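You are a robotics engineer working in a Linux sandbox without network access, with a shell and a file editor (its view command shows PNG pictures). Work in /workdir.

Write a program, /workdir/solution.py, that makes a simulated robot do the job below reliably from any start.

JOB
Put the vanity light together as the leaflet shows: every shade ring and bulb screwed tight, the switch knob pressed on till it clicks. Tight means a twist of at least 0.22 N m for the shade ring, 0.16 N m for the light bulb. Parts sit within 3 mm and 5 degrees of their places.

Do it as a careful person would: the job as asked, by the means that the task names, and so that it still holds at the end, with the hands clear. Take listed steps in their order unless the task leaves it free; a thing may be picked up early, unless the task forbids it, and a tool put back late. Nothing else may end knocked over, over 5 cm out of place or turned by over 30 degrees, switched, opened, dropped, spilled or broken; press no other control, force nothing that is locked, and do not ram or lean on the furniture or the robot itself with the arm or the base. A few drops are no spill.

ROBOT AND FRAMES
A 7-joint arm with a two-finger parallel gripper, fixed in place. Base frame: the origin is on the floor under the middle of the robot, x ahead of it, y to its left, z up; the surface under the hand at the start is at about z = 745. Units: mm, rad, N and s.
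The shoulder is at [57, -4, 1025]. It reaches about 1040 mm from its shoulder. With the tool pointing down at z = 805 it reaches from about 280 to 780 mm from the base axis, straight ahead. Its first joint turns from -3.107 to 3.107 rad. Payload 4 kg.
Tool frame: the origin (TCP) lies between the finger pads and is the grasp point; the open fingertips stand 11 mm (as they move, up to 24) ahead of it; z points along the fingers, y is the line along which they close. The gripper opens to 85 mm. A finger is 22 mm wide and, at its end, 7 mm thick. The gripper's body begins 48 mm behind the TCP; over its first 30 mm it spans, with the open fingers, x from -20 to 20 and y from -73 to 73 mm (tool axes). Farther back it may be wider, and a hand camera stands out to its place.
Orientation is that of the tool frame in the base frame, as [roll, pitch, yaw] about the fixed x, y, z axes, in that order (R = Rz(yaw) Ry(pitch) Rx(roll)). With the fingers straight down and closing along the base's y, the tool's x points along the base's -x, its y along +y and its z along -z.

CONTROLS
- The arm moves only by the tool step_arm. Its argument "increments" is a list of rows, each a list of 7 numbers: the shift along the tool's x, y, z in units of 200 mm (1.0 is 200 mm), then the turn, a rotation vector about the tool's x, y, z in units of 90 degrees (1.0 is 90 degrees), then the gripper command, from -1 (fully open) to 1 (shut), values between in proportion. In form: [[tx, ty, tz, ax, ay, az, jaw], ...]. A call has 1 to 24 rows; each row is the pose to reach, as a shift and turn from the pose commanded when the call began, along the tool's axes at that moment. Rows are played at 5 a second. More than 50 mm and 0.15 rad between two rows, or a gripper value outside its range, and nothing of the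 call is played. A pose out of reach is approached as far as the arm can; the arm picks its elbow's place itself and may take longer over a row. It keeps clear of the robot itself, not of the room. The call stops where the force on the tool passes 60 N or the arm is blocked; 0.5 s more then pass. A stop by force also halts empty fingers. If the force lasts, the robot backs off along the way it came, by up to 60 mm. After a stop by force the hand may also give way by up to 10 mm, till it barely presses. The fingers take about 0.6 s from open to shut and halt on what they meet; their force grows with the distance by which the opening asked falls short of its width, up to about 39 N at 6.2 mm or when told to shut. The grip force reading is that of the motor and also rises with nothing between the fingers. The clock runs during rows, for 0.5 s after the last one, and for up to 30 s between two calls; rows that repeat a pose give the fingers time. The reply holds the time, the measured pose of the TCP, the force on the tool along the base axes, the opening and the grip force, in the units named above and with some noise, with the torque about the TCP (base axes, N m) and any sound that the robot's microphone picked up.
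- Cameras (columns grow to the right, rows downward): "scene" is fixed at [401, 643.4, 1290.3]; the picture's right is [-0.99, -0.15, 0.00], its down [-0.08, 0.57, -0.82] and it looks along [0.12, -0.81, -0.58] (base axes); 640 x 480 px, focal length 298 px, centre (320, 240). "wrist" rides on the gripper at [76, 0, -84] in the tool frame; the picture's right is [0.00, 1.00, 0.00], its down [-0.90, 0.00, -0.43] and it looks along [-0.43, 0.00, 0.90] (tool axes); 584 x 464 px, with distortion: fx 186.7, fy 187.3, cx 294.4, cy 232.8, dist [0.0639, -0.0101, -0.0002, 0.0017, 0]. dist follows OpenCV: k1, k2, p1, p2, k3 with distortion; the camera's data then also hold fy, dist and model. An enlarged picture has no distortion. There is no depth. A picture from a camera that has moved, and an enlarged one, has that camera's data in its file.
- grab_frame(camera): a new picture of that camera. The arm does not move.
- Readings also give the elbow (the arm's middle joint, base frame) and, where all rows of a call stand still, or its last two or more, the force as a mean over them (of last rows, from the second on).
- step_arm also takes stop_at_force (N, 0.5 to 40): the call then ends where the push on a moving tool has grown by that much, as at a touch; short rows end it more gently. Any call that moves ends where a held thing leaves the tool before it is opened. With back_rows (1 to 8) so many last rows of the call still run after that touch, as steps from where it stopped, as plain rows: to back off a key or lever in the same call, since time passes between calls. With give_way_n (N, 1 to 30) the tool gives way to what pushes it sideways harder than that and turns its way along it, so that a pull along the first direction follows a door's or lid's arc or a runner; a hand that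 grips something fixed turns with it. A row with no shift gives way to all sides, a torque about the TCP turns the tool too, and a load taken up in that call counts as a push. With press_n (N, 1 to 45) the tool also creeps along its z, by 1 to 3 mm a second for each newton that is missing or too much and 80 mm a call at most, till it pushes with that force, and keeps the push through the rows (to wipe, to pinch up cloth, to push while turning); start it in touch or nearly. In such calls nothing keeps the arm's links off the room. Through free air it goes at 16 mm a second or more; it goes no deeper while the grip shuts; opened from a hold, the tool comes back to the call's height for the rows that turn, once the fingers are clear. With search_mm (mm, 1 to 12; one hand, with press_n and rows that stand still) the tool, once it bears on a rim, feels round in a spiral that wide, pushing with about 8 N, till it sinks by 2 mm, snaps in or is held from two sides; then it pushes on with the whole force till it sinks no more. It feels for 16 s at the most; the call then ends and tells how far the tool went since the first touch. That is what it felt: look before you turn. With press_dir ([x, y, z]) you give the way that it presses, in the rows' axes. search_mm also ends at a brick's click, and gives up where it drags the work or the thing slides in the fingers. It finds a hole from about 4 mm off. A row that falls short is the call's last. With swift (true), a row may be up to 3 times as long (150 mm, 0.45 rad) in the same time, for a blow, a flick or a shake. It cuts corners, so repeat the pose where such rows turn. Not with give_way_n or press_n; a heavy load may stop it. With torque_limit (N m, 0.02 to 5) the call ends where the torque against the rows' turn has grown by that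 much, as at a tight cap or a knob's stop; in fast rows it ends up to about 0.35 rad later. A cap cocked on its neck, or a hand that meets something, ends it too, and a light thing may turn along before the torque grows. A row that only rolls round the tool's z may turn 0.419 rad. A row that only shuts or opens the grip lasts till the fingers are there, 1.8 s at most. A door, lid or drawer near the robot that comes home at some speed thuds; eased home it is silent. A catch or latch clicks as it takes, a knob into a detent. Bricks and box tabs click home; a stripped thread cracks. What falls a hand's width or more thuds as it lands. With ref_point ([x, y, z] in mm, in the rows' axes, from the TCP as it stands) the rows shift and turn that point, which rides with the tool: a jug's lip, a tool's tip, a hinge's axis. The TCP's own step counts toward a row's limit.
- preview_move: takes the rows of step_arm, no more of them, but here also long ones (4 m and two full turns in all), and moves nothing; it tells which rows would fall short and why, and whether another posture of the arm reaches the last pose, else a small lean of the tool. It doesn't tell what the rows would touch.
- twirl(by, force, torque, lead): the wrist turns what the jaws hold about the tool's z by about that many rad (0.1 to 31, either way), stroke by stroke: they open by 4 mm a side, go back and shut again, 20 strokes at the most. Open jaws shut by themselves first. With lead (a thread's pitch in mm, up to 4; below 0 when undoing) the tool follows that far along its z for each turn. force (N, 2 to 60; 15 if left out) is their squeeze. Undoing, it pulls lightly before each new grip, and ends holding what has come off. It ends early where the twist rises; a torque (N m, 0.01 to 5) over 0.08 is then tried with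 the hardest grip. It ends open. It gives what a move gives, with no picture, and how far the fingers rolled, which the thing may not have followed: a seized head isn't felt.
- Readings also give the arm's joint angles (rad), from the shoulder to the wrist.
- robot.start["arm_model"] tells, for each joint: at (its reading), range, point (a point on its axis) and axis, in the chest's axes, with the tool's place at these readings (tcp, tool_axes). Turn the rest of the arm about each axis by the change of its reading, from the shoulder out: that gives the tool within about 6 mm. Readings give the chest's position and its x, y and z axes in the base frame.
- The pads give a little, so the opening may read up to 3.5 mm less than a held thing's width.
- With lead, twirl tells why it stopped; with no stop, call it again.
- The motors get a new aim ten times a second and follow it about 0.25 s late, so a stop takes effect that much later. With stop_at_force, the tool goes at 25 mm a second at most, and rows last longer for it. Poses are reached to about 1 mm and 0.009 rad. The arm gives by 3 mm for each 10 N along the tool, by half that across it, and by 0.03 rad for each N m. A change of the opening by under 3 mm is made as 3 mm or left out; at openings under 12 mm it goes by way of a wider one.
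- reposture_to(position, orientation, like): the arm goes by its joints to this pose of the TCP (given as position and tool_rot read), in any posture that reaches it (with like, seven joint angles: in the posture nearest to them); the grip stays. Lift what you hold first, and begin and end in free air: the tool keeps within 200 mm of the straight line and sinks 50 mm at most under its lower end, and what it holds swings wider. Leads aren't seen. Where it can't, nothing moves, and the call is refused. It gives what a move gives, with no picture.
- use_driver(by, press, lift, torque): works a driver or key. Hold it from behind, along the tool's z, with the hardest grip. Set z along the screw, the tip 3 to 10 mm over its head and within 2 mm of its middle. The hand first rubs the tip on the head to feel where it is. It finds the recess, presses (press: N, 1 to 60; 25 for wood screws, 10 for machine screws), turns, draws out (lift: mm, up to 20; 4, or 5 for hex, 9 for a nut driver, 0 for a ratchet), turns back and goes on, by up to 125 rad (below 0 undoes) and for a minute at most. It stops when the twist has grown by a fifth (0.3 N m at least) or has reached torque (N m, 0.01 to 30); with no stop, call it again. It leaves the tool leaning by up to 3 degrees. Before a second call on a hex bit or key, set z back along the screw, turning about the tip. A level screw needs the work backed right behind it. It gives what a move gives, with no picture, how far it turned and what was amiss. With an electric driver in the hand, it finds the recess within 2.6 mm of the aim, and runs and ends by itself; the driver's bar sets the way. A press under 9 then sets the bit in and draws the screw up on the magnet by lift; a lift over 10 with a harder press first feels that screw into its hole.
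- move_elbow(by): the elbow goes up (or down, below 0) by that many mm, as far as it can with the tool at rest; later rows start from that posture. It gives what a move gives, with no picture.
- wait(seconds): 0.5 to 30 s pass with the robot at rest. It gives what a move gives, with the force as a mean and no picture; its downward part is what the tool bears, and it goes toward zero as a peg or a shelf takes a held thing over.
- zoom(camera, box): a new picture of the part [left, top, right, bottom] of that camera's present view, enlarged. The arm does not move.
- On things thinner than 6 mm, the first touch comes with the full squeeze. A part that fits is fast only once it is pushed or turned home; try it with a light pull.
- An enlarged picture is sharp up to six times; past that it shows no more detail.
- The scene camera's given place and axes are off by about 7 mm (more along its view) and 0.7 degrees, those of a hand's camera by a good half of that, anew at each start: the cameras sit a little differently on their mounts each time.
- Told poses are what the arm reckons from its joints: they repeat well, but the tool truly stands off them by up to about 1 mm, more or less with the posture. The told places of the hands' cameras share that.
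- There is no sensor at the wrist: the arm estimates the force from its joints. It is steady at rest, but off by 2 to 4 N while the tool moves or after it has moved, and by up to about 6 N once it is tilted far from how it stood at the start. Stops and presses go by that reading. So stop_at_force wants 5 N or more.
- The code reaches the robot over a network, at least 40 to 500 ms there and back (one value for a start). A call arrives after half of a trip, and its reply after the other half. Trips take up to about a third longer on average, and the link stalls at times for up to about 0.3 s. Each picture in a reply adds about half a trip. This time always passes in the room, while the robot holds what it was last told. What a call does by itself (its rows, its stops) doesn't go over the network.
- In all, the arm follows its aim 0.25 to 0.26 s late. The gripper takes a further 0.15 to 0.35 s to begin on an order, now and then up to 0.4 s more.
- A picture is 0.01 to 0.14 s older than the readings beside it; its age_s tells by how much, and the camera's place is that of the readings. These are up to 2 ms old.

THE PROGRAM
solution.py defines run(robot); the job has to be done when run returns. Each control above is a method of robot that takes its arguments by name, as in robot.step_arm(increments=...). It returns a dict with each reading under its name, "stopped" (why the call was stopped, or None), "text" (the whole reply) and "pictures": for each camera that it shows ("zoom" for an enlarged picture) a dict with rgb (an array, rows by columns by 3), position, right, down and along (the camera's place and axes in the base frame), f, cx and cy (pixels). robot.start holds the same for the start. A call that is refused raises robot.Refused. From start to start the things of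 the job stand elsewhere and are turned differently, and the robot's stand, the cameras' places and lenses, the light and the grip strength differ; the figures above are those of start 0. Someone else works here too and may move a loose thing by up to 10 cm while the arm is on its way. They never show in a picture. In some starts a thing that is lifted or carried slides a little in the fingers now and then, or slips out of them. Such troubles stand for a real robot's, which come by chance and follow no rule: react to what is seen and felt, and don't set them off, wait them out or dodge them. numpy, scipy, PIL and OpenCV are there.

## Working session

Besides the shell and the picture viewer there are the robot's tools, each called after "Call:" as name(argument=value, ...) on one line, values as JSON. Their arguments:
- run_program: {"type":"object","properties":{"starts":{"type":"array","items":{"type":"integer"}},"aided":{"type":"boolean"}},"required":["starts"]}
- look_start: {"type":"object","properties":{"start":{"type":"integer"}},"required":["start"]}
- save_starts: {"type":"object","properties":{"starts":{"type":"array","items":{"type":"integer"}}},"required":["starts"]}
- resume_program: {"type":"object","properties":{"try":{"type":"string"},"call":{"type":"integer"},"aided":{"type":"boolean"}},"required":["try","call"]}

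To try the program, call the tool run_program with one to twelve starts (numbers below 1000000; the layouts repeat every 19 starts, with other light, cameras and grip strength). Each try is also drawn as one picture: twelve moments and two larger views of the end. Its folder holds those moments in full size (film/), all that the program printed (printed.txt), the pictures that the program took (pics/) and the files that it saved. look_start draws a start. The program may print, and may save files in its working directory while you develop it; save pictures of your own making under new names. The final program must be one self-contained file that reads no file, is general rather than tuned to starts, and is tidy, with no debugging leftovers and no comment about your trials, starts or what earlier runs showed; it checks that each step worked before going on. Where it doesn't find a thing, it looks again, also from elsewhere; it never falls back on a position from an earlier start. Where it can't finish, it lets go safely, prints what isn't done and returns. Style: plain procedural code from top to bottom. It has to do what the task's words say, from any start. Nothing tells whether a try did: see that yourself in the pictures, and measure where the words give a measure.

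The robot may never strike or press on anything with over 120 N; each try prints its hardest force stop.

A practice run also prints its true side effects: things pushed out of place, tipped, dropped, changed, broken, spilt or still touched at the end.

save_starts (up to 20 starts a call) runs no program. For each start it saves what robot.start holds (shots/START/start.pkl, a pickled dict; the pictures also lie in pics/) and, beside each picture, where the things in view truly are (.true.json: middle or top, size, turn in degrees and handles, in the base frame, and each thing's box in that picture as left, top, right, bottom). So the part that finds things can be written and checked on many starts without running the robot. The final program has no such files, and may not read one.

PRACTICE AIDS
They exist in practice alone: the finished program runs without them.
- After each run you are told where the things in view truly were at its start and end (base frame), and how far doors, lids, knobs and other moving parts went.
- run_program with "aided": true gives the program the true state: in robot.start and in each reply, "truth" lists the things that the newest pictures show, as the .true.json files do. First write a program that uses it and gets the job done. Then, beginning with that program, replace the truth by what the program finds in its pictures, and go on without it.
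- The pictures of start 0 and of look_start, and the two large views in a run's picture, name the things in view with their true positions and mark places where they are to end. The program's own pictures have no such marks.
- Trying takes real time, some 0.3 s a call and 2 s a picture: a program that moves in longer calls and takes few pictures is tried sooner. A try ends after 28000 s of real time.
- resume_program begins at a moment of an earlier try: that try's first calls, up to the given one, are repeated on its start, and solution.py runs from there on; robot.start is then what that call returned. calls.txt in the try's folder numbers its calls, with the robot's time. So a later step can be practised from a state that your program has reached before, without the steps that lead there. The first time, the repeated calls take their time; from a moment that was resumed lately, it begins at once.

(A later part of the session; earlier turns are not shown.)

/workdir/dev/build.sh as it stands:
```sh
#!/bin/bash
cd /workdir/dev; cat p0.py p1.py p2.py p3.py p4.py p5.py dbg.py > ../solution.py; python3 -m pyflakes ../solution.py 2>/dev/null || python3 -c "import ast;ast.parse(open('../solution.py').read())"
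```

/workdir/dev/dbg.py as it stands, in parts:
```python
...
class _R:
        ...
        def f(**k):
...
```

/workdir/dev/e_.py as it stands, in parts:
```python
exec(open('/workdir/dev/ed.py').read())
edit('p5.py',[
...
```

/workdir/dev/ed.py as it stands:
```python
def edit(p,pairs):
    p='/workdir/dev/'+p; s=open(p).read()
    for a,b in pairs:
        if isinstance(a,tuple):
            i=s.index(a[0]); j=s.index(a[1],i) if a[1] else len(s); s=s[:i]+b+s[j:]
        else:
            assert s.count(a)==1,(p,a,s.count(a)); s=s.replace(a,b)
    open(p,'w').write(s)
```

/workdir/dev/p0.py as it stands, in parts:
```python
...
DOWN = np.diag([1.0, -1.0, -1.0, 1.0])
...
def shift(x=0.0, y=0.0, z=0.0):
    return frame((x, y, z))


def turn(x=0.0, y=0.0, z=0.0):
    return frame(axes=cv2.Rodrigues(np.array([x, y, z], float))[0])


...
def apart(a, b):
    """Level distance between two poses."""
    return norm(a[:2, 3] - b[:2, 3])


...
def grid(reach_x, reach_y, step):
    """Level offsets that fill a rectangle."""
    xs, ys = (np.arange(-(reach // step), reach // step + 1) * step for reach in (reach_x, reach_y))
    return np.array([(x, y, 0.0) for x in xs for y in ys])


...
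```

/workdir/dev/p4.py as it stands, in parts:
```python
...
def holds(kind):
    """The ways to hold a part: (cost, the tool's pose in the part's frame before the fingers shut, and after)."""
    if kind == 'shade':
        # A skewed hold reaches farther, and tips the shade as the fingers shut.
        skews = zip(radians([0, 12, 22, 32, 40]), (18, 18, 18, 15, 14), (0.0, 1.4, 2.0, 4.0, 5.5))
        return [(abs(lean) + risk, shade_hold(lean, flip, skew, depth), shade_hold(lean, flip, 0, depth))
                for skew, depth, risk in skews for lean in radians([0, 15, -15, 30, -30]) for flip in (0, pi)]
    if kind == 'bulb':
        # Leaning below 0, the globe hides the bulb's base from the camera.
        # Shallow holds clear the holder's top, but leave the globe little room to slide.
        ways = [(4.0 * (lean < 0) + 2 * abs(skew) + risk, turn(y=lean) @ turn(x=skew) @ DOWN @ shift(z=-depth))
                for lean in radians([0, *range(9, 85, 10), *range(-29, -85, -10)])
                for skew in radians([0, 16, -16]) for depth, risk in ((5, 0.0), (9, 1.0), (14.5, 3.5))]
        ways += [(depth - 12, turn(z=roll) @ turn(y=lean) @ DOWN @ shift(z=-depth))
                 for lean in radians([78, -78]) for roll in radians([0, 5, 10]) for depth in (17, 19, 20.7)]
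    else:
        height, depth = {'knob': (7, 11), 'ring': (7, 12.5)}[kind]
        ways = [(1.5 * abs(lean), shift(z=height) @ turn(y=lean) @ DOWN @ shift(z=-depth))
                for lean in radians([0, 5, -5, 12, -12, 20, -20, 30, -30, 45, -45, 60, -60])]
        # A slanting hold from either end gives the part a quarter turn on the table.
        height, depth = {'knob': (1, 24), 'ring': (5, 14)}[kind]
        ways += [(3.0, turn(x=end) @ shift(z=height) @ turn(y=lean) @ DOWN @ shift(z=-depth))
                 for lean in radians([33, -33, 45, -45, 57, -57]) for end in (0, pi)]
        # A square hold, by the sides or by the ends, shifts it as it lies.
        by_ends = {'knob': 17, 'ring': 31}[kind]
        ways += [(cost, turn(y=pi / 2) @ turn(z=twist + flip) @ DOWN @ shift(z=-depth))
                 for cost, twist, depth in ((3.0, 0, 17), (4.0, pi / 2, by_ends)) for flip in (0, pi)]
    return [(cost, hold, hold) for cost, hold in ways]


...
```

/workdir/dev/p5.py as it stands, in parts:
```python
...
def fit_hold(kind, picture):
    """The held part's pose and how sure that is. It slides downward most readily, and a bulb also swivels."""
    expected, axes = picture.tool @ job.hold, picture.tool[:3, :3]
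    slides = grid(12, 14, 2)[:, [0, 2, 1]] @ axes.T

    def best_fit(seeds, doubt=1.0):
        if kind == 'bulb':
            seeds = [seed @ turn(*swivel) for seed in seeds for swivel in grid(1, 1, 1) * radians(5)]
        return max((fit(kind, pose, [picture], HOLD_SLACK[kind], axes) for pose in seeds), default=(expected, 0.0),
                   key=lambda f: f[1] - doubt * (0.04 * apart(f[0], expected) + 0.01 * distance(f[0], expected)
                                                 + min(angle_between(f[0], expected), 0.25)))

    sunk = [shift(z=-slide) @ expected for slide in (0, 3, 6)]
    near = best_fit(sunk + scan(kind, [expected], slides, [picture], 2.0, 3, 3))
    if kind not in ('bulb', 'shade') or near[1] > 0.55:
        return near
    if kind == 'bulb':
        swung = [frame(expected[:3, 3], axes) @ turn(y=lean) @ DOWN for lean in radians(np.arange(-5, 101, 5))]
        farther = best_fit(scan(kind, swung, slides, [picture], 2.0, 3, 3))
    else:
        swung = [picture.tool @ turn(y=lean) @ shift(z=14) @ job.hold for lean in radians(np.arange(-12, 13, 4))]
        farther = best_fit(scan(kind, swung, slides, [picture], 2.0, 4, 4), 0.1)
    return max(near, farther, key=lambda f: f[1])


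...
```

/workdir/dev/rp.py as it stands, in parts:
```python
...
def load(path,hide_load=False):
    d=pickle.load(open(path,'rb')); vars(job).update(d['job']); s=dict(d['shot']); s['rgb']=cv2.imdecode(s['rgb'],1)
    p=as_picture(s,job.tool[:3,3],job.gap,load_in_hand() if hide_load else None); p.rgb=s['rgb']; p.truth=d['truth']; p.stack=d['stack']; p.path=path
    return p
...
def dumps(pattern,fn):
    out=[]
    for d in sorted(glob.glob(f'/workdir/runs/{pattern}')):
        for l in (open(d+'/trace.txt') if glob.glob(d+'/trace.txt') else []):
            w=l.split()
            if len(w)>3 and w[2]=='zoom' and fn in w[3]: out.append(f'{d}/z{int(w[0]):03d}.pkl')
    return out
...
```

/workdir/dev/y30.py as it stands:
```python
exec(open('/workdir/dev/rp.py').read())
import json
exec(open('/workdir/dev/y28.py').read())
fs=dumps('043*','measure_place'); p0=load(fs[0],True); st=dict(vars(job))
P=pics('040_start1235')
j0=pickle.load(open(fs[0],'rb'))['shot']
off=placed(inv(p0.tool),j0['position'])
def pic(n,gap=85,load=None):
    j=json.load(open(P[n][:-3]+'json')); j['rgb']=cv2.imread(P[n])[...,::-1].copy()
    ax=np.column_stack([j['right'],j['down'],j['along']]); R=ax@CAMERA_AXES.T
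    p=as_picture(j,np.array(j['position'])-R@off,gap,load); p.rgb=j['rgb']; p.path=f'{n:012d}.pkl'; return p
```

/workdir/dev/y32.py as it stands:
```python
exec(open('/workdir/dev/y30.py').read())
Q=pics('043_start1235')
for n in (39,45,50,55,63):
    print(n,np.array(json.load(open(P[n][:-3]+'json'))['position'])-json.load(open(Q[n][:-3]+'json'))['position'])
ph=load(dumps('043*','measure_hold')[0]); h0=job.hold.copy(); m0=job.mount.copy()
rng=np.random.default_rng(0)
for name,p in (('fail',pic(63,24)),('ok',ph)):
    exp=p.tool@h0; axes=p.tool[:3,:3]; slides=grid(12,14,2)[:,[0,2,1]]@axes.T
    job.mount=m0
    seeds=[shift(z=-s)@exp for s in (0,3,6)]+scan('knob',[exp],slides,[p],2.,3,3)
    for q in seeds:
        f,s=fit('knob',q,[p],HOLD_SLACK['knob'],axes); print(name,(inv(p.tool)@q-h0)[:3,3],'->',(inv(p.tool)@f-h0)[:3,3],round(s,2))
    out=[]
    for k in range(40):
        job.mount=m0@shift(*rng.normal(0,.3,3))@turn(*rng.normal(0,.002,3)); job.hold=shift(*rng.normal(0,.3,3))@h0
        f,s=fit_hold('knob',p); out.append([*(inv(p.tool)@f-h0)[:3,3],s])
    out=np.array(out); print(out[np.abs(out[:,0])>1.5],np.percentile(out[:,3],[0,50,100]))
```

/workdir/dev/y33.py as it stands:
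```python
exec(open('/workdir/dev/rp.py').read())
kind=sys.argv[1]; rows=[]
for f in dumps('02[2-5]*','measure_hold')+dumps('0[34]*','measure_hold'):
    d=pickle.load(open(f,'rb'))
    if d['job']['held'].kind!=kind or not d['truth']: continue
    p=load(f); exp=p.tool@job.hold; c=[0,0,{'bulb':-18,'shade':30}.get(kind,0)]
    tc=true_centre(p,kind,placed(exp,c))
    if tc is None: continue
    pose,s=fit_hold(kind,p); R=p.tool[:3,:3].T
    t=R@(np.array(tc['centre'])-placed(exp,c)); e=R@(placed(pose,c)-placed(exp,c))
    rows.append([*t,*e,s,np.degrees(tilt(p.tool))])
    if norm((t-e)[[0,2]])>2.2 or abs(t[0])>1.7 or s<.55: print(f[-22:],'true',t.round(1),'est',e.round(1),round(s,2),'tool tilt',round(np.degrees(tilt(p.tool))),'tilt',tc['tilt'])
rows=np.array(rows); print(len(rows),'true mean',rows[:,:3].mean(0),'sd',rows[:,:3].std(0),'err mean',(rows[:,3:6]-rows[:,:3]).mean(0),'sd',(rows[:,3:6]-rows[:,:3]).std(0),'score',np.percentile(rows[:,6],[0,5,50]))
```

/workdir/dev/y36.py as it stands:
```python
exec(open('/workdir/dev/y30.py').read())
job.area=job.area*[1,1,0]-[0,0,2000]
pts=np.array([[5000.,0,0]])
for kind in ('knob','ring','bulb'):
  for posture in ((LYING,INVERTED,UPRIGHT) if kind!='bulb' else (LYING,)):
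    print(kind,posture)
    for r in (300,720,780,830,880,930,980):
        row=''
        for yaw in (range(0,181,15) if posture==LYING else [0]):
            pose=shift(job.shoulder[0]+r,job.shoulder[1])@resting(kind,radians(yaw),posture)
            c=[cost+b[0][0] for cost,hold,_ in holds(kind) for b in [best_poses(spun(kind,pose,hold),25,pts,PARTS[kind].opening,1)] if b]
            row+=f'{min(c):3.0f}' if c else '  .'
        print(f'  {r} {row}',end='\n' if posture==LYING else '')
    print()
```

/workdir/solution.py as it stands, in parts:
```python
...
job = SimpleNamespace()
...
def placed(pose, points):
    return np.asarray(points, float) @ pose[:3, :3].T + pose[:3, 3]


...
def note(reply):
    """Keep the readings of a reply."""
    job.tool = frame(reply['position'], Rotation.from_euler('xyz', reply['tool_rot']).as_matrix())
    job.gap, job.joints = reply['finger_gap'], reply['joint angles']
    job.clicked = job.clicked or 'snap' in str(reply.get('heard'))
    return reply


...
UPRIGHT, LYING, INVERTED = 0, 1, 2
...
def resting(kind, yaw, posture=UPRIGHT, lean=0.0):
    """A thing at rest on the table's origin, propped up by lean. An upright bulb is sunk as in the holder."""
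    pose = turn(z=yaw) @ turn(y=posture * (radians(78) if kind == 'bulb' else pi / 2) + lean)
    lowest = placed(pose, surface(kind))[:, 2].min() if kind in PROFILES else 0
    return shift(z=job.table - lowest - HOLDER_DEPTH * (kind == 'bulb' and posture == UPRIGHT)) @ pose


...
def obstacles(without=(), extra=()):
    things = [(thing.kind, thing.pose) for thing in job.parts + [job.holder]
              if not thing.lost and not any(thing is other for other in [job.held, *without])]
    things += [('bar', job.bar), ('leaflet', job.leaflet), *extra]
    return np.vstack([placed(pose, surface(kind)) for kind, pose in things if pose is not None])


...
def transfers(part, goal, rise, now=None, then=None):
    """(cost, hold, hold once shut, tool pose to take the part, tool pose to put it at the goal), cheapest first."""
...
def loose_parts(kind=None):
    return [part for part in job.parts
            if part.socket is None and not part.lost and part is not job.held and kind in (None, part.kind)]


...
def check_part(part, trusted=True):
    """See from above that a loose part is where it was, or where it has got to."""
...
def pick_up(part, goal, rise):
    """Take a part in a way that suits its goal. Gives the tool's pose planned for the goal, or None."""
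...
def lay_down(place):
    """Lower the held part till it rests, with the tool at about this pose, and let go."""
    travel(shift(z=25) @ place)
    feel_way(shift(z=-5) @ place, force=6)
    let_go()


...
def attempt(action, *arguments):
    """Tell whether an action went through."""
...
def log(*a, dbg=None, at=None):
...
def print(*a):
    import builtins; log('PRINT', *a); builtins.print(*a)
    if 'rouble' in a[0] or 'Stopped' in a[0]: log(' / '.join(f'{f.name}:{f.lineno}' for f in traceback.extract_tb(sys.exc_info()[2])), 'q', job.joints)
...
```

```bash
cd /workdir && python3 - <<'E'
exec(open('dev/ed.py').read())
edit('p5.py',[("""    slides = grid(12, 14, 2)[:, [0, 2, 1]] @ axes.T
""","""    slides = grid(12, 14, 2)[:, [0, 2, 1]] @ axes.T
    sideways = 0.15 if kind == 'knob' else 0.04
"""),("f[1] - doubt * (0.04 * apart(f[0], expected) + 0.01","f[1] - doubt * (sideways * apart(f[0], expected) + 0.01")])
E
OMP_NUM_THREADS=1 python3 dev/y32.py 2>&1 | tail -22; OMP_NUM_THREADS=1 python3 dev/y33.py knob 2>&1 | tail -20
```

```text
39 [0.1 0.1 0.7]
45 [ 1.5 -0.2 -0.1]
50 [ 0.3 -0.2  0. ]
55 [ 0.6  0.4 -0.2]
63 [ 0.4 -1.4 -0.2]
fail [ 0. -0.  0.] -> [-0.04  0.21  0.57] 0.75
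fail [-0.24  0.01  2.99] -> [-0.29  0.22  0.94] 0.8
fail [-0.48  0.03  5.98] -> [-0.58 -0.05  2.49] 0.62
fail [-2. -0.  2.] -> [-1.96  0.16  2.87] 0.83
fail [-4. -0.  6.] -> [-3.93  0.14  5.15] 0.71
fail [ 2. -0. -2.] -> [ 1.94  0.01 -1.69] 0.48
[] [0.65 0.82 0.96]
ok [-0. -0. -0.] -> [-0.07  0.25 -0.09] 0.7
ok [-0.26 -0.    2.99] -> [-0.34  0.25  0.29] 0.75
ok [-0.52 -0.    5.98] -> [-0.53 -0.21  5.6 ] 0.69
ok [-2. -0.  4.] -> [-2.02  0.14  2.24] 0.82
ok [-6. -0.  8.] -> [-5.95  0.01  7.05] 0.71
ok [-0. -0. -0.] -> [-0.07  0.25 -0.09] 0.7
[] [0.65 0.75 0.92]
s/022_start51/z084.pkl true [-0.4  0.1  3.7] est [ 0.  -0.   0.1] 0.88 tool tilt 32 tilt 11
s/024_start81/z090.pkl true [ 1.  -1.1  0.9] est [-0.  -0.2 -1.6] 0.88 tool tilt 0 tilt 180
s/024_start81/z112.pkl true [ 0.7 -0.7  2.9] est [ 0.  -0.1 -0.2] 0.9 tool tilt 0 tilt 180
s/024_start81/z206.pkl true [ 2.3  0.1 -0.3] est [-0.1 -0.1 -1.7] 0.76 tool tilt 20 tilt 180
s/024_start81/z228.pkl true [2.4 0.1 1.3] est [-0.  -0.1 -0.1] 0.76 tool tilt 20 tilt 180
s/024_start81/z344.pkl true [-0.5 -1.6  2. ] est [ 0.  -0.1 -0.2] 0.89 tool tilt 20 tilt 179
s/024_start81/z559.pkl true [ 2.   0.1 -1.5] est [-0.1 -0.  -2.6] 0.77 tool tilt 20 tilt 179
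s/024_start81/z581.pkl true [2.7 0.3 0.8] est [-0.1  0.  -0.2] 0.79 tool tilt 20 tilt 179
s/024_start81/z813.pkl true [ 0.9 -1.1  2.2] est [-0.  -0.2 -0.1] 0.86 tool tilt 0 tilt 180
s/024_start81/z930.pkl true [ 0.6 -0.3  1.3] est [-0.  -0.1 -1.1] 0.87 tool tilt 0 tilt 179
s/024_start81/z952.pkl true [ 1.2 -1.2  0.5] est [-0.  -0.1 -2.4] 0.82 tool tilt 0 tilt 179
s/030_start86/z085.pkl true [ 0.5  0.3 -1.4] est [ 0.1 -0.   0.8] 0.58 tool tilt 0 tilt 25
s/030_start87/z085.pkl true [ 1.1  0.3 -1.8] est [-0.5 -0.1  6.4] 0.64 tool tilt 5 tilt 15
/032_start112/z061.pkl true [-1.8 -0.1 -1. ] est [-0.1 -0.1 -1.6] 0.69 tool tilt 0 tilt 0
118 true mean [ 0.07 -0.12  0.05] sd [0.74 0.63 0.95] err mean [-0.16  0.08 -0.14] sd [0.73 0.56 1.28] score [0.56 0.68 0.86]
```

```bash
cd /workdir && OMP_NUM_THREADS=1 python3 dev/y36.py 2>&1 | tail -40; OMP_NUM_THREADS=1 python3 dev/y35.py 2>&1 | tail -40
```

```text
knob 1
  300   3  3  3  3  3  3  3  3  3  3  3  3  3
  720   4  4  4  4  4  4  4  4  4  4  4  4  4
  780   4  4  4  4  4  5  5  5  4  4  4  4  4
  830   4  4  4  4  .  .  .  .  .  4  4  4  4
  880   4  4  4  6  .  .  .  .  .  6  4  4  4
  930   5  5  6  .  .  .  .  .  .  .  6  5  5
  980   6  6  .  .  .  .  .  .  .  .  .  6  6

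knob 2
  300   4  720   4  780   4  830   4  880   4  930   5  980   6
knob 0
  300   0  720   1  780   2  830   3  880   4  930   5  980   6
ring 1
  300   2  2  2  2  2  2  2  2  3  3  3  3  3
  720   3  3  3  3  3  3  3  2  2  2  2  2  2
  780   4  4  4  4  3  3  3  3  2  2  2  2  2
  830   4  4  4  4  4  4  4  4  4  2  2  2  2
  880   4  4  4  5  5  5  5  5  5  3  2  2  2
  930   4  4  5  .  6  5  5  5  6  .  3  2  2
  980   5  5  .  .  .  6  6  6  .  .  .  3  2

ring 2
  300   4  720   4  780   4  830   4  880   4  930   4  980   5
ring 0
  300   0  720   0  780   1  830   1  880   2  930   2  980   3
bulb 1
  300   3  2  1  1  0  0  0  0  0  0  0  0  0
  720   4  2  1  1  1  1  1  0  0  0  0  0  0
  780   .  .  6  3  3  2  2  2  1  1  0  0  0
  830   .  .  . 11  6  6  6  5  3  1  1  1  1
  880   .  .  .  .  .  9  7  7  5  2  1  1  1
  930   .  .  .  .  .  .  .  .  .  4  2  2  2
  980   .  .  .  .  .  .  .  .  .  .  5  3  2

yaw 82 r 841.0 az -36.0
   0 0.8262770175933838
yaw 78 r 841.0 az -36.0
   0 0.8241941928863525
yaw -98 r 841.0 az -36.0
   0 0.8525850772857666
yaw -102 r 841.0 az -36.0
   0 0.8410172462463379
[[ 564. -388.]
 [ 671. -459.]
 [ 821. -345.]
 [ 559. -328.]
 [ 548. -209.]
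 [ 628. -422.]
 [ 554. -268.]
 [ 747. -412.]
 [ 543. -149.]
 [ 501. -353.]]
```

```bash
cd /workdir && python3 - <<'E'
exec(open('dev/ed.py').read())
edit('p4.py',[("""                 for lean in radians([78, -78]) for roll in radians([0, 5, 10]) for depth in (17, 19, 20.7)]
""","""                 for lean in radians([78, -78]) for roll in radians([0, 5, 10]) for depth in (17, 19, 20.7)]
        # A hold from the side of its base reaches a far bulb, to shift it as it lies.
        ways += [(5.0, turn(y=lean) @ DOWN @ shift(z=-5)) for lean in radians([93, -93, 108, -108, 123, -123])]
"""),
(("        # A square hold, by the sides or by the ends","    return [(cost, hold, hold) for"),
"""        # A square hold, by the sides or by the ends, shifts it as it lies. Off centre, the fingers can lean farther.
        by_ends = {'knob': 17, 'ring': 31}[kind]
        squares = [(3.0, 0, 0, 17)] + [(4.0 + abs(aside) / 6, pi / 2, aside, by_ends) for aside in (0, 6, -6)]
        ways += [(cost, turn(y=pi / 2) @ turn(z=twist + flip) @ DOWN @ shift(aside, 0, -depth))
                 for cost, twist, aside, depth in squares for flip in (0, pi)]
""")])
E
OMP_NUM_THREADS=1 python3 dev/y36.py 2>&1 | tail -40; OMP_NUM_THREADS=1 python3 dev/y35.py 2>&1 | tail -40
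```

```text
knob 1
  300   3  3  3  3  3  3  3  3  3  3  3  3  3
  720   4  4  4  4  4  4  4  4  4  4  4  4  4
  780   4  4  4  4  4  5  5  5  4  4  4  4  4
  830   4  4  4  4  6  6  6  6  6  4  4  4  4
  880   4  4  4  6  7  7  7  7  7  6  4  4  4
  930   5  5  6  .  8  7  7  7  8  .  6  5  5
  980   6  6  .  .  .  8  7  8  .  .  .  6  6

knob 2
  300   4  720   4  780   4  830   4  880   4  930   5  980   6
knob 0
  300   0  720   1  780   2  830   3  880   4  930   5  980   6
ring 1
  300   2  2  2  2  2  2  2  2  3  3  3  3  3
  720   3  3  3  3  3  3  3  2  2  2  2  2  2
  780   4  4  4  4  3  3  3  3  2  2  2  2  2
  830   4  4  4  4  4  4  4  4  4  2  2  2  2
  880   4  4  4  5  5  5  5  5  5  3  2  2  2
  930   4  4  5  .  6  5  5  5  6  .  3  2  2
  980   5  5  .  .  .  6  6  6  .  .  .  3  2

ring 2
  300   4  720   4  780   4  830   4  880   4  930   4  980   5
ring 0
  300   0  720   0  780   1  830   1  880   2  930   2  980   3
bulb 1
  300   3  2  1  1  0  0  0  0  0  0  0  0  0
  720   4  2  1  1  1  1  1  0  0  0  0  0  0
  780   5  5  5  3  3  2  2  2  1  1  0  0  0
  830   6  6  6  7  6  6  6  5  3  1  1  1  1
  880   6  6  6  .  .  9  7  7  5  2  1  1  1
  930   6  7  .  .  .  .  .  .  .  4  2  2  2
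  980   .  .  .  .  .  .  .  .  .  .  5  3  2

  hold 5.0 [-69.  69. -69.] [(1.9, 30)]
    1 [ 564. -388.] 7.3 [inf] True
    1 [ 564. -388.] 6.6 [7.3] True
    1 [ 564. -388.] 7.4 [inf] True
    1 [ 564. -388.] 6.6 [7.0] True
   4 1.5352728366851807
yaw 78 r 841.0 az -36.0
  hold 5.0 [69. 69. 69.] [(1.3, 30), (2.0, 45)]
  hold 5.0 [-69.  69. -69.] [(2.0, 30)]
    1 [ 564. -388.] 7.2 [inf] True
    1 [ 564. -388.] 6.6 [7.3] True
    1 [ 564. -388.] 7.5 [inf] True
    1 [ 564. -388.] 6.6 [7.0] True
   4 1.5581226348876953
yaw -98 r 841.0 az -36.0
  hold 5.0 [-69.  69. -69.] [(1.3, 30), (2.0, 45)]
  hold 5.0 [69. 69. 69.] [(1.9, 30)]
    1 [ 564. -388.] 6.7 [inf] True
    1 [ 564. -388.] 7.4 [7.3] True
    1 [ 564. -388.] 6.7 [inf] True
    1 [ 564. -388.] 7.4 [7.0] True
   4 1.5816130638122559
yaw -102 r 841.0 az -36.0
  hold 5.0 [-69.  69. -69.] [(1.3, 30), (2.0, 45)]
  hold 5.0 [69. 69. 69.] [(2.0, 30)]
    1 [ 564. -388.] 6.7 [inf] True
    1 [ 564. -388.] 7.3 [7.3] True
    1 [ 564. -388.] 6.6 [inf] True
    1 [ 564. -388.] 7.5 [7.0] True
   4 1.5775208473205566
[[ 564. -388.]
 [ 671. -459.]
 [ 821. -345.]
 [ 559. -328.]
 [ 548. -209.]
 [ 628. -422.]
 [ 554. -268.]
 [ 747. -412.]
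 [ 543. -149.]
 [ 501. -353.]]
```

```bash
cd /workdir; sed -n 60,100p runs/040_start1235/calls.txt | cut -c1-150; cat runs/040_start1235/printed.txt | head -30; cat dev/dbg.py; cat dev/scen3.py; ls runs/043_start1235 | head -40
```

```text
60 133.4 s step_arm
61 133.8 s preview_move
62 135.8 s step_arm
63 136.2 s zoom
64 136.8 s zoom
65 137.3 s preview_move
66 138.7 s step_arm
67 140.2 s step_arm
68 142.9 s step_arm
69 145.0 s step_arm
70 147.4 s step_arm
71 147.8 s preview_move
72 149.2 s step_arm
73 149.6 s zoom
74 150.2 s preview_move
75 154.4 s step_arm
76 154.8 s zoom
77 155.4 s preview_move
78 159.7 s step_arm
79 160.0 s zoom
80 161.8 s step_arm
81 164.5 s step_arm
82 164.9 s preview_move
83 166.6 s step_arm
84 166.9 s zoom
85 167.4 s preview_move
86 170.5 s step_arm
87 171.6 s move_elbow
88 173.1 s step_arm
89 173.5 s zoom
90 174.7 s preview_move
91 178.7 s step_arm
92 179.1 s zoom
93 179.8 s preview_move
94 183.8 s step_arm
95 185.0 s move_elbow
96 186.5 s step_arm
97 186.9 s zoom
98 188.3 s preview_move
99 192.4 s step_arm
100 192.7 s zoom
Trouble: the knob did not stay on the lamp.
Trouble: found no way to take the knob.
Trouble: found no way to take the knob.
Trouble: found no way to take the knob.
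Trouble: found no way to take the knob.
Trouble: found no way to take the knob.
Trouble: found no way to take the knob.
Trouble: found no way to take the knob.
Trouble: found no way to take the knob.
Trouble: found no way to take the knob.
Trouble: found no way to take the knob.
Trouble: found no way to take the knob.
Trouble: found no way to take the knob.
Trouble: found no way to take the knob.
Trouble: found no way to take the knob.
Trouble: found no way to take the knob.
Trouble: found no way to take the knob.
Not done: knob, shade, shade, shade, ring, ring, ring, bulb, bulb, bulb.


import pickle, time, traceback, sys
np.set_printoptions(precision=2, suppress=True, linewidth=200, legacy='1.25')
_L = SimpleNamespace(n=0, t=0, calls=0, f=None, g=None, t0=time.time(), truth=[])
_N = {'knob': 'switch knob', 'shade': 'glass shade', 'ring': 'shade ring', 'bulb': 'light bulb', 'globe': 'light bulb'}
def _true(kind, pose):
    c = placed(pose, {'shade': [0, 0, 30], 'bulb': [0, 0, -18], 'globe': [0, 0, -18]}.get(kind, [0, 0, 0]))
    ts = [t for t in _L.truth if t['name'] == _N.get(kind)]
    if not ts: return ''
    t = min(ts, key=lambda t: norm(t['centre'] - c))
    return f' | true-est {np.round(t["centre"] - c, 1)} tilt {t["tilt"]} est {np.degrees(tilt(pose)):.0f}'
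def log(*a, dbg=None, at=None):
    s = f'[{_L.calls} {_L.t:.0f}s] ' + ' '.join(str(np.round(x, 2) if isinstance(x, float) else x) for x in a)
    if at is not None: s += _true(*at)
    if dbg is not None:
        pic, kind, pose = dbg
        s += _true(kind, pose)
        im = (pic.smooth ** 2 * 255).astype(np.uint8); im[pic.clear == 0] //= 2
        e = outline(kind, pose, camera(pic)[:3, 3], 2.)
        for u in project(pic, placed(pose, e[:, :3])): cv2.circle(im, tuple(int(round(v)) for v in np.clip(u, -999, 999)), 1, (255, 0, 0), -1)
        cv2.imwrite(f'd{_L.calls:03d}_{a[0]}_{kind}.jpg', im[..., ::-1])
    _L.f.write(s + '\n'); _L.f.flush()
class _R:
    def __init__(s, r): s.r = r; s.start = r.start; s.Refused = r.Refused
    def __getattr__(s, n):
        def f(**k):
            r = getattr(s.r, n)(**k); _L.calls += 1; _L.t = r.get('time_s', _L.t)
            if r.get('truth'): _L.truth = r['truth']
            if n == 'zoom':
                z = dict(r['pictures']['zoom']); z['rgb'] = cv2.imencode('.png', z['rgb'])[1]
                pickle.dump(dict(shot=z, truth=r.get('truth'), job={a: b for a, b in vars(job).items() if a != 'robot'}, stack=[f.name for f in traceback.extract_stack()]), open(f'z{_L.calls:03d}.pkl', 'wb'))
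            fr = sys._getframe(1); st = []
            while fr and len(st) < 4: st.append(fr.f_code.co_name); fr = fr.f_back
            if n != 'preview_move':
                _L.g.write(f'{_L.calls} {_L.t:.1f} {n} {"<".join(st)} {({a: b for a, b in k.items() if a != "increments"})} rows {len(k.get("increments", []))} p {r.get("position")} F {r.get("force")} T {r.get("torque")} gap {r.get("finger_gap")} ff {r.get("finger_force")} q {r.get("joint angles")} {r.get("stopped")} {r.get("heard")}\n')
                if n == 'zoom' and r.get('truth'): _L.g.write('    ' + '; '.join(f'{t["name"].split()[-1]} {[int(v) for v in t["centre"]]} {t["yaw"]:.0f} {t["tilt"]}' for t in r['truth'] if t['name'] in list(_N.values()) + ['lamp bar', 'bulb holder', 'leaflet']) + '\n')
                _L.g.flush()
            if n != 'twirl' and (r.get('stopped') or r.get('heard')): log('  >>', n, str(r.get('stopped'))[:70], r.get('heard'), r.get('position'), r.get('force'), r.get('finger_gap'))
            if n == 'twirl' and r.get('heard'): log('  >> heard', r['heard'])
            if 'would fall short' in r: log('  preview:', r['would fall short'][:150])
            return r
        return f
def print(*a):
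    import builtins; log('PRINT', *a); builtins.print(*a)
    if 'rouble' in a[0] or 'Stopped' in a[0]: log(' / '.join(f'{f.name}:{f.lineno}' for f in traceback.extract_tb(sys.exc_info()[2])), 'q', job.joints)
_run = run
def run(robot):
    _L.f = open('log.txt', 'w'); _L.g = open('trace.txt', 'w')
    try: _run(_R(robot))
    finally: log('end; real', round(time.time() - _L.t0), 'cpu', round(time.process_time()))


_next = next_step
def next_step():
    if job.parts[0].done:
        for p in job.parts: p.done = True
        return
    _next()
_placing = placing_pose
def placing_pose(goal, rise, planned):
    p = _placing(goal, rise, planned)
    return p @ shift(x=0.7) if job.troubles == 0 else p
calls.txt
d063_hold_knob.jpg
d064_place_stem.jpg
d073_inspect_knob.jpg
d084_inspect_knob.jpg
film
film.png
log.txt
pics
printed.txt
solution.py
trace.txt
z004.pkl
z006.pkl
z008.pkl
z010.pkl
z012.pkl
z014.pkl
z016.pkl
z018.pkl
z020.pkl
z022.pkl
z025.pkl
z026.pkl
z029.pkl
z030.pkl
z033.pkl
z036.pkl
z039.pkl
z045.pkl
z050.pkl
z055.pkl
z063.pkl
z064.pkl
z073.pkl
z084.pkl
```

```bash
cd /workdir && cat > dev/scen8.py <<'E'


import base64, zlib
def _run(robot):
    state = pickle.loads(zlib.decompress(base64.b64decode(_STATE)))
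    vars(job).update(state); job.robot = robot
    r = robot.wait(seconds=0.5); note(r)
    r['pictures'] = robot.grab_frame(camera='wrist')['pictures']; robot.start = r
    k = job.parts[0]; k.socket, k.lost, k.fell, k.searches = None, True, True, 0; job.held = None; job.clicked = False
    for _ in range(14):
        if k.done: break
        if not attempt(next_step):
            attempt(get_hand_free) or attempt(get_hand_free) or attempt(let_go_here)
    attempt(go_clear)
    print('knob done', k.done)
E
bash dev/build.sh; python3 - <<'E'
import pickle,zlib,base64
d=pickle.load(open('/workdir/runs/043_start1235/z084.pkl','rb'))['job']
print(list(d), d['parts'][0])
open('/workdir/solution.py','a').write('\n_STATE = %r\n'%base64.b64encode(zlib.compress(pickle.dumps(d)))+open('/workdir/dev/scen8.py').read())
E
```

```text
['held', 'hold', 'opening', 'clicked', 'oriented', 'surveys', 'troubles', 'doubted', 'bar', 'leaflet', 'holder', 'parts', 'table', 'mount', 'shoulder', 'tool', 'gap', 'joints', 'table_top', 'area', 'taken_at'] namespace(kind='knob', pose=array([[ 8.97476247e-02,  9.95953158e-01,  4.76138730e-03,
         6.81457507e+02],
       [-9.95963958e-01,  8.97413824e-02,  1.50929793e-03,
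        -3.49640944e+02],
       [ 1.07589656e-03, -4.87762605e-03,  9.99987526e-01,
         7.81513100e+02],
       [ 0.00000000e+00,  0.00000000e+00,  0.00000000e+00,
         1.00000000e+00]]), lost=False, fell=False, socket=0, done=False, tried=[array([[ 0.9961947 ,  0.        ,  0.08715574, -0.95871317],
       [ 0.        , -1.        ,  0.        ,  0.        ],
       [ 0.08715574,  0.        , -0.9961947 , 17.95814168],
       [ 0.        ,  0.        ,  0.        ,  1.        ]])], turns_taken=1, moves=0, searches=0, screwed=0.0)
```

Call:
resume_program(try="040_start1235", call=84, aided=true)

```text
start 1235: the program ran to its end; ended at 357 s after 104 calls; force stops 0; side effects: none; picture: runs/044_start1235/film.png
truly, at the start (base frame, mm): lamp bar middle [659.0, -98.0, 781.0], turned -85.0 degrees; glass shade middle [840.0, 290.0, 775.0], turned -97.0 degrees; glass shade middle [473.0, 276.0, 775.0], turned -100.0 degrees; glass shade middle [432.0, -459.0, 775.0], turned -116.0 degrees; shade ring middle [508.0, 99.0, 760.0], turned 117.0 degrees; light bulb middle [408.0, -48.0, 765.0], turned 119.0 degrees; shade ring middle [714.0, 250.0, 760.0], turned 103.0 degrees; light bulb middle [400.0, -259.0, 765.0], turned -26.0 degrees; shade ring middle [510.0, -28.0, 760.0], turned 11.0 degrees; light bulb middle [589.0, -509.0, 765.0], turned -137.0 degrees; switch knob middle [654.0, -454.0, 756.0], turned -162.0 degrees; center cap middle [500.0, 585.0, 752.0], turned -90.0 degrees
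truly, at the end (base frame, mm): lamp bar middle [659.0, -98.0, 781.0], turned -85.0 degrees; glass shade middle [840.0, 290.0, 775.0], turned -97.0 degrees; glass shade middle [473.0, 276.0, 775.0], turned -100.0 degrees; glass shade middle [432.0, -459.0, 775.0], turned -116.0 degrees; shade ring middle [508.0, 99.0, 760.0], turned 117.0 degrees; light bulb middle [408.0, -48.0, 765.0], turned 119.0 degrees; shade ring middle [714.0, 250.0, 760.0], turned 103.0 degrees; light bulb middle [400.0, -259.0, 765.0], turned -26.0 degrees; shade ring middle [510.0, -28.0, 760.0], turned 11.0 degrees; light bulb middle [589.0, -509.0, 765.0], turned -137.0 degrees; switch knob middle [682.0, -349.0, 783.0], turned -36.0 degrees; bulb holder middle [460.0, -210.0, 756.0], turned -90.0 degrees
knob done True
```

```bash
cd /workdir && cut -c1-220 runs/044_start1235/log.txt
```

```text
[5 171s] inspect knob 0.4 [ 0.02 -0.15  6.49] [-0.03  0.09  0.  ] | true-est [  60.5 -142.8  -31.9] tilt 90 est 0
[10 177s]    candidate knob 0.65 [ 742. -492.  756.] 1.6
[10 177s]    candidate knob 0.47 [ 740. -493.  755.] 0.0
[10 177s]    candidate knob 0.44 [ 675. -250.  778.] 1.6
[10 177s] relocate knob [  60.57 -142.68  -25.28] | true-est [-0.   0.3  0.8] tilt 90 est 90
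[13 182s] track [0, 1, 2]
[13 182s]    bar [ 0.05 -0.22] 0.01 100.18
[13 182s] bring knob [(inf, array([ 742., -492.]), 0)]
[18 190s] confirm bulb 0.89 [-0.61  0.41  0.03] | true-est [ 1.2 -0.3  0.9] tilt 79 est 78
[18 190s] confirm knob 0.74 [-0.78  0.28 -0.  ] | true-est [0.8 0.  0.8] tilt 90 est 90
[21 194s] plan knob pick [ -0.63 837.57 773.96   0.22  -0.48   0.43] place [ -0.65 612.42 773.27   0.    -0.     0.86] hold [69. 69. 69.] 18.03
[23 198s] confirm knob 0.89 [0.81 0.44 0.05] | true-est [-0.1 -0.4  0.7] tilt 90 est 90
[28 212s] move aside knob [ 742.05 -491.6   756.29] [ 542.96 -369.87  756.27] 1 1
[31 221s]   >> step_arm stopped in row 15: the force on the tool changed by as much as was ask None [548.7, -369.3, 774.6] [0.2, 2.2, 2.3] 21.6
[36 230s] track [0, 1, 2]
[36 230s]    bar [-0.23  0.  ] -0.01 100.14
[36 230s] bring knob [(6.0, array([ 543., -372.]), 0)]
[41 238s] confirm knob 0.87 [ 0.06  0.79 -1.23] | true-est [-0.2 -0.1  0.8] tilt 88 est 90
[41 238s] confirm shade 0.98 [ 0.2  -0.48  0.26] | true-est [0.3 0.  0.3] tilt 0 est 0
[41 238s] confirm bulb 0.96 [ 0.53 -0.16 -0.04] | true-est [ 0.6 -0.1  0.9] tilt 79 est 78
[41 238s] confirm knob 0.87 [0. 0. 0.] | true-est [-0.2 -0.1  0.8] tilt 88 est 90
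[44 241s] plan knob pick [ -0.64 598.7  776.38  -0.38  -0.43   2.43] place [ -0.64 588.91 769.44  -0.27  -0.96  -0.27] hold [  0. -57.   0.] 24.56
[47 249s] confirm knob 0.9 [ 0.03 -0.08 -0.06] | true-est [-0.2  0.   0.8] tilt 88 est 90
[52 263s] move aside knob [ 543.25 -371.    756.19] [ 542.7  -369.86  755.37] 1 0
[56 275s]   >> step_arm stopped in row 15: the force on the tool changed by as much as was ask None [530.8, -354.0, 769.9] [0.4, 1.0, 3.3] 23.1
[63 288s] track [0, 1, 2]
[63 288s]    bar [ 0.31 -0.02] 0.01 100.12
[63 288s] bring knob [(0.5, array([ 543., -369.]), 0)]
[68 295s] confirm knob 1.0 [-0.94  0.86 -0.31] | true-est [ 0.7 -0.4  0.7] tilt 0 est 0
[68 295s] confirm shade 0.99 [ 0.04 -0.19  0.02] | true-est [0.2 0.2 0.3] tilt 0 est 0
[68 295s] confirm bulb 0.96 [ 0.01 -0.2   0.01] | true-est [0.7 0.1 1. ] tilt 79 est 78
[68 295s] confirm knob 1.0 [-0.01  0.    0.  ] | true-est [ 0.7 -0.4  0.7] tilt 0 est 0
[71 298s] plan knob pick [ -0.65 607.25 773.33  -0.    -0.    -0.27] place [ -0.51 713.48 801.77  -0.     0.    -0.18] hold [0. 0. 0.] 18.0
[73 302s] confirm knob 0.97 [ 0.39  0.08 -0.03] | true-est [ 0.3 -0.5  0.7] tilt 0 est 0
[81 320s] hold knob 0.8 [-0.12  0.02 -3.12] [-0.   -0.01 -0.  ] | true-est [-0.3 -0.3  0.2] tilt 1 est 1
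[82 320s] place knob [ 0.12 -0.04  0.  ] 0.03
[86 327s]   >> step_arm stopped in row 9: the force on the tool changed by as much as was aske None [682.4, -349.8, 807.5] [1.4, 1.5, 0.9] 23.7
[86 327s] put on knob [0.23 0.12 8.16]
[91 333s] inspect knob 1.0 [-0.24 -0.31  1.54] [-0.49  0.46  0.05] | true-est [0.4 0.3 0.1] tilt 0 est 1
[96 344s]   >> step_arm None snap [681.9, -349.7, 817.8] [-3.7, 4.9, 19.2] 0.0
[96 344s] press 20 [-0.02 -0.22 -0.85] True
[102 352s] inspect knob 0.97 [-0.01 -0.15  0.12] [-0.37  0.1  -0.01] | true-est [0.2 0.5 0.5] tilt 0 est 0
[104 357s] PRINT knob done True
[104 357s] end; real 137 cpu 4
```

View /workdir/runs/044_start1235/film.png

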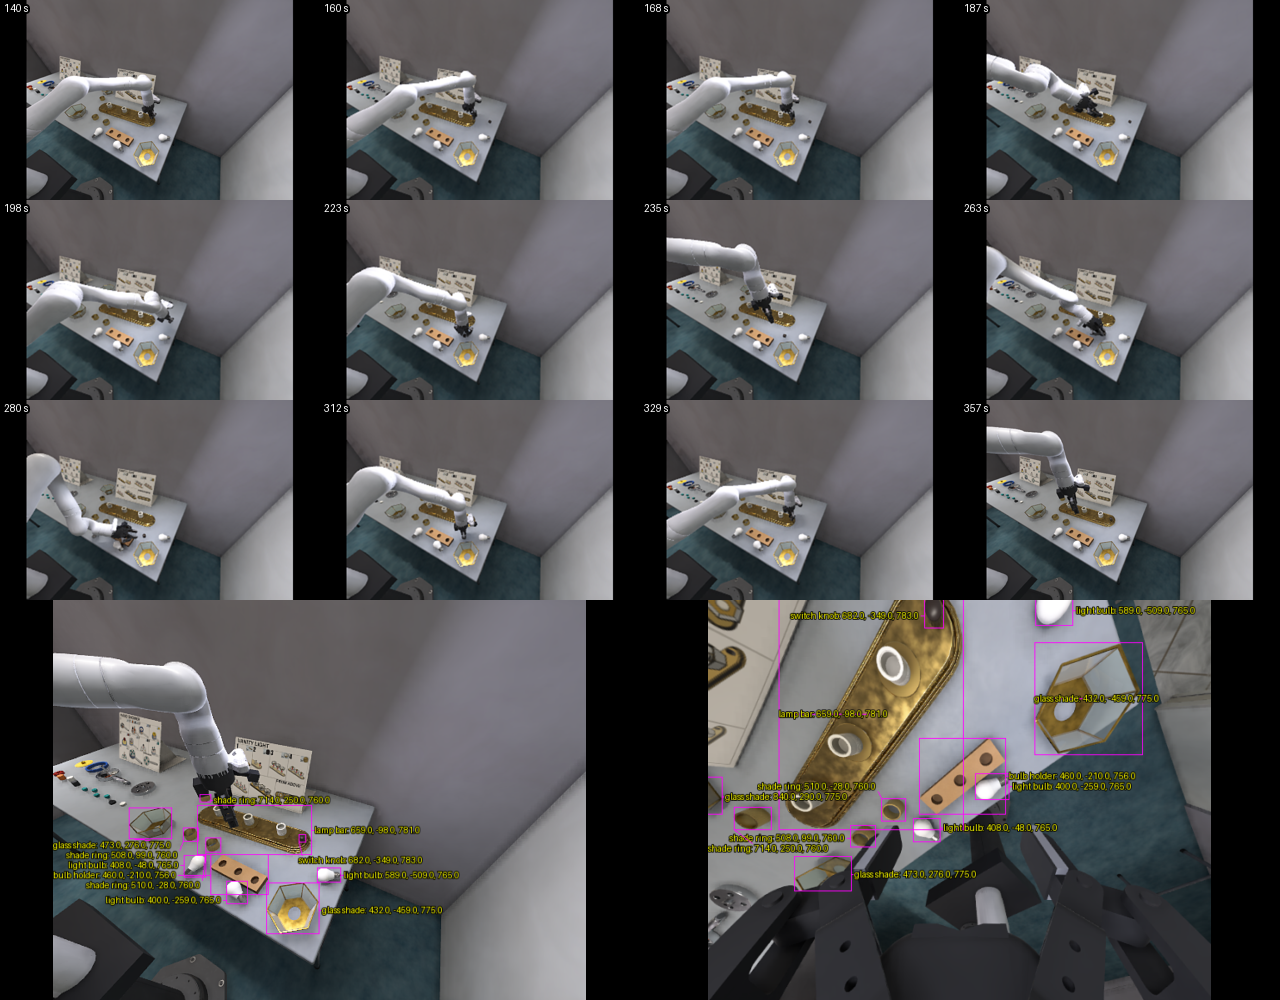

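```bash
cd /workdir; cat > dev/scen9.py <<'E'


_next = next_step
def next_step():
    if job.oriented and not hasattr(job, 'staged'):
        job.staged = True
        spots = placed(job.bar, grid(600, 380, 10))[:, :2]
        inside = -(spots @ job.table_top[:, :2].T + job.table_top[:, 2]).max(axis=1)
        r = norm(spots - job.shoulder[:2], axis=1)
        spots = spots[(inside > -10) & (r > 800) & (r < 880)]
        room = KDTree(obstacles()[:, :2]).query(spots)[0]
        chosen = None
        for spot in spots[np.argsort(-room)][:40:4]:
            for part in loose_parts('bulb'):
                goal = shift(*spot) @ resting('bulb', np.arctan2(*(spot - job.shoulder[:2])[::-1]) + 0.2, LYING)
                if chosen is None and transfers(part, goal, 25):
                    check_part(part)
                    tool = pick_up(part, goal, 25)
                    if tool is not None:
                        log('staged', spot); part.tried = []
                        lay_down(tool); chosen = part
        for p in job.parts: p.done = p is not chosen
        global loose_parts_
        _loose = loose_parts
        globals()['loose_parts'] = lambda kind=None: [p for p in _loose(kind) if kind != 'bulb' or p is chosen]
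        return
    _next()
E
bash dev/build.sh; cat dev/scen9.py >> solution.py
```

```text
(no output)
```

Call:
run_program(starts=[1230,1232,1234,1236], aided=true)

```text
start 1230: the program ran to its end; ended at 363 s after 133 calls; force stops 0; side effects: none; picture: runs/045_start1230/film.png
truly, at the start (base frame, mm): lamp bar middle [615.0, 220.0, 781.0], turned -90.0 degrees; glass shade middle [643.0, 672.0, 775.0], turned -86.0 degrees; glass shade middle [449.0, 617.0, 775.0], turned 82.0 degrees; glass shade middle [461.0, -156.0, 775.0], turned 177.0 degrees; shade ring middle [492.0, 389.0, 760.0], turned -25.0 degrees; light bulb middle [740.0, 185.0, 765.0], turned 65.0 degrees; shade ring middle [413.0, 410.0, 760.0], turned -149.0 degrees; light bulb middle [433.0, 192.0, 790.0], turned -105.0 degrees; shade ring middle [472.0, -23.0, 760.0], turned 51.0 degrees; light bulb middle [685.0, -106.0, 765.0], turned 126.0 degrees; switch knob middle [671.0, -189.0, 756.0], turned -118.0 degrees; bulb holder middle [433.0, 192.0, 756.0], turned -105.0 degrees
truly, at the end (base frame, mm): lamp bar middle [615.0, 220.0, 781.0], turned -90.0 degrees; glass shade middle [643.0, 672.0, 775.0], turned -86.0 degrees; glass shade middle [449.0, 617.0, 775.0], turned 82.0 degrees; glass shade middle [461.0, -156.0, 775.0], turned 177.0 degrees; shade ring middle [492.0, 389.0, 760.0], turned -25.0 degrees; light bulb middle [740.0, 185.0, 765.0], turned 65.0 degrees; shade ring middle [413.0, 410.0, 760.0], turned -149.0 degrees; light bulb middle [433.0, 192.0, 790.0], turned -105.0 degrees; shade ring middle [472.0, -23.0, 760.0], turned 51.0 degrees; light bulb middle [614.0, 380.0, 835.0], turned 90.0 degrees; switch knob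 middle [671.0, -189.0, 756.0], turned -118.0 degrees; bulb holder middle [433.0, 192.0, 756.0], turned -105.0 degrees
Tightened a bulb to 0.81 N m.
The vanity light is assembled.

start 1232: the program ran to its end; ended at 386 s after 136 calls; force stops 0; side effects: none; picture: runs/045_start1232/film.png
truly, at the start (base frame, mm): lamp bar middle [565.0, 170.0, 781.0], turned -90.0 degrees; glass shade middle [794.0, 601.0, 775.0], turned 29.0 degrees; glass shade middle [527.0, 597.0, 775.0], turned -103.0 degrees; glass shade middle [375.0, -191.0, 775.0], turned 58.0 degrees; shade ring middle [418.0, 432.0, 760.0], turned 89.0 degrees; light bulb middle [357.0, 27.0, 765.0], turned 35.0 degrees; shade ring middle [433.0, 240.0, 760.0], turned -5.0 degrees; light bulb middle [690.0, 145.0, 765.0], turned -12.0 degrees; shade ring middle [405.0, 360.0, 760.0], turned 82.0 degrees; light bulb middle [776.0, -50.0, 765.0], turned -41.0 degrees; switch knob middle [672.0, -273.0, 756.0], turned 101.0 degrees
truly, at the end (base frame, mm): lamp bar middle [565.0, 170.0, 781.0], turned -90.0 degrees; glass shade middle [794.0, 601.0, 775.0], turned 29.0 degrees; glass shade middle [527.0, 597.0, 775.0], turned -103.0 degrees; glass shade middle [375.0, -191.0, 775.0], turned 58.0 degrees; shade ring middle [418.0, 432.0, 760.0], turned 89.0 degrees; light bulb middle [357.0, 27.0, 765.0], turned 35.0 degrees; shade ring middle [433.0, 240.0, 760.0], turned -5.0 degrees; light bulb middle [690.0, 145.0, 765.0], turned -12.0 degrees; shade ring middle [405.0, 360.0, 760.0], turned 82.0 degrees; light bulb middle [565.0, 10.0, 835.0], turned 84.0 degrees; switch knob middle [672.0, -273.0, 756.0], turned 101.0 degrees; bulb holder middle [410.0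, 40.0, 756.0], turned -90.0 degrees; leaflet middle [825.0, 266.0, 878.0], turned -93.0 degrees
Tightened a bulb to 1.13 N m.
The vanity light is assembled.

start 1234: the program ran to its end; ended at 375 s after 135 calls; force stops 0; side effects: none; picture: runs/045_start1234/film.png
truly, at the start (base frame, mm): lamp bar middle [565.0, 220.0, 781.0], turned -90.0 degrees; glass shade middle [672.0, 627.0, 775.0], turned 179.0 degrees; glass shade middle [447.0, 665.0, 775.0], turned 159.0 degrees; glass shade middle [384.0, -137.0, 775.0], turned 144.0 degrees; shade ring middle [393.0, 380.0, 760.0], turned 139.0 degrees; light bulb middle [677.0, -86.0, 765.0], turned -144.0 degrees; shade ring middle [351.0, 496.0, 760.0], turned 83.0 degrees; light bulb middle [430.0, 93.0, 765.0], turned -59.0 degrees; shade ring middle [433.0, 276.0, 760.0], turned 154.0 degrees; light bulb middle [700.0, -201.0, 765.0], turned -143.0 degrees; switch knob middle [619.0, -171.0, 756.0], turned 179.0 degrees; bulb holder middle [377.0, 101.0, 756.0], turned -88.0 degrees
truly, at the end (base frame, mm): lamp bar middle [564.0, 221.0, 781.0], turned -90.0 degrees; glass shade middle [672.0, 627.0, 775.0], turned 179.0 degrees; glass shade middle [447.0, 665.0, 775.0], turned 159.0 degrees; glass shade middle [384.0, -137.0, 775.0], turned 144.0 degrees; shade ring middle [393.0, 380.0, 760.0], turned 139.0 degrees; light bulb middle [564.0, 61.0, 835.0], turned 50.0 degrees; shade ring middle [351.0, 496.0, 760.0], turned 83.0 degrees; light bulb middle [430.0, 93.0, 765.0], turned -59.0 degrees; shade ring middle [433.0, 276.0, 760.0], turned 154.0 degrees; light bulb middle [700.0, -201.0, 765.0], turned -143.0 degrees; switch knob middle [619.0, -171.0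, 756.0], turned 179.0 degrees; bulb holder middle [377.0, 101.0, 756.0], turned -88.0 degrees; leaflet middle [850.0, 195.0, 878.0], turned -93.0 degrees
Tightened a bulb to 1.00 N m.
The vanity light is assembled.

start 1236: the program ran to its end; ended at 327 s after 133 calls; force stops 0; side effects: none; picture: runs/045_start1236/film.png
truly, at the start (base frame, mm): lamp bar middle [615.0, 270.0, 781.0], turned -90.0 degrees; glass shade middle [801.0, 598.0, 775.0], turned -160.0 degrees; glass shade middle [475.0, 689.0, 775.0], turned -117.0 degrees; glass shade middle [494.0, -131.0, 775.0], turned -99.0 degrees; shade ring middle [384.0, 231.0, 760.0], turned 176.0 degrees; light bulb middle [413.0, 312.0, 765.0], turned -27.0 degrees; shade ring middle [480.0, 430.0, 760.0], turned 82.0 degrees; light bulb middle [380.0, 125.0, 765.0], turned -174.0 degrees; shade ring middle [482.0, 345.0, 760.0], turned 101.0 degrees; light bulb middle [408.0, 63.0, 765.0], turned 21.0 degrees; switch knob middle [728.0, -70.0, 756.0], turned 129.0 degrees; bulb holder middle [460.0, 140.0, 756.0], turned -90.0 degrees
truly, at the end (base frame, mm): lamp bar middle [614.0, 270.0, 781.0], turned -90.0 degrees; glass shade middle [801.0, 598.0, 775.0], turned -160.0 degrees; glass shade middle [475.0, 689.0, 775.0], turned -117.0 degrees; glass shade middle [494.0, -131.0, 775.0], turned -99.0 degrees; shade ring middle [384.0, 231.0, 760.0], turned 176.0 degrees; light bulb middle [614.0, 430.0, 835.0], turned 177.0 degrees; shade ring middle [480.0, 430.0, 760.0], turned 82.0 degrees; light bulb middle [380.0, 125.0, 765.0], turned -174.0 degrees; shade ring middle [482.0, 345.0, 760.0], turned 101.0 degrees; light bulb middle [408.0, 63.0, 765.0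], turned 21.0 degrees; switch knob middle [728.0, -70.0, 756.0], turned 129.0 degrees; bulb holder middle [460.0, 140.0, 756.0], turned -90.0 degrees
Tightened a bulb to 0.92 N m.
The vanity light is assembled.
```

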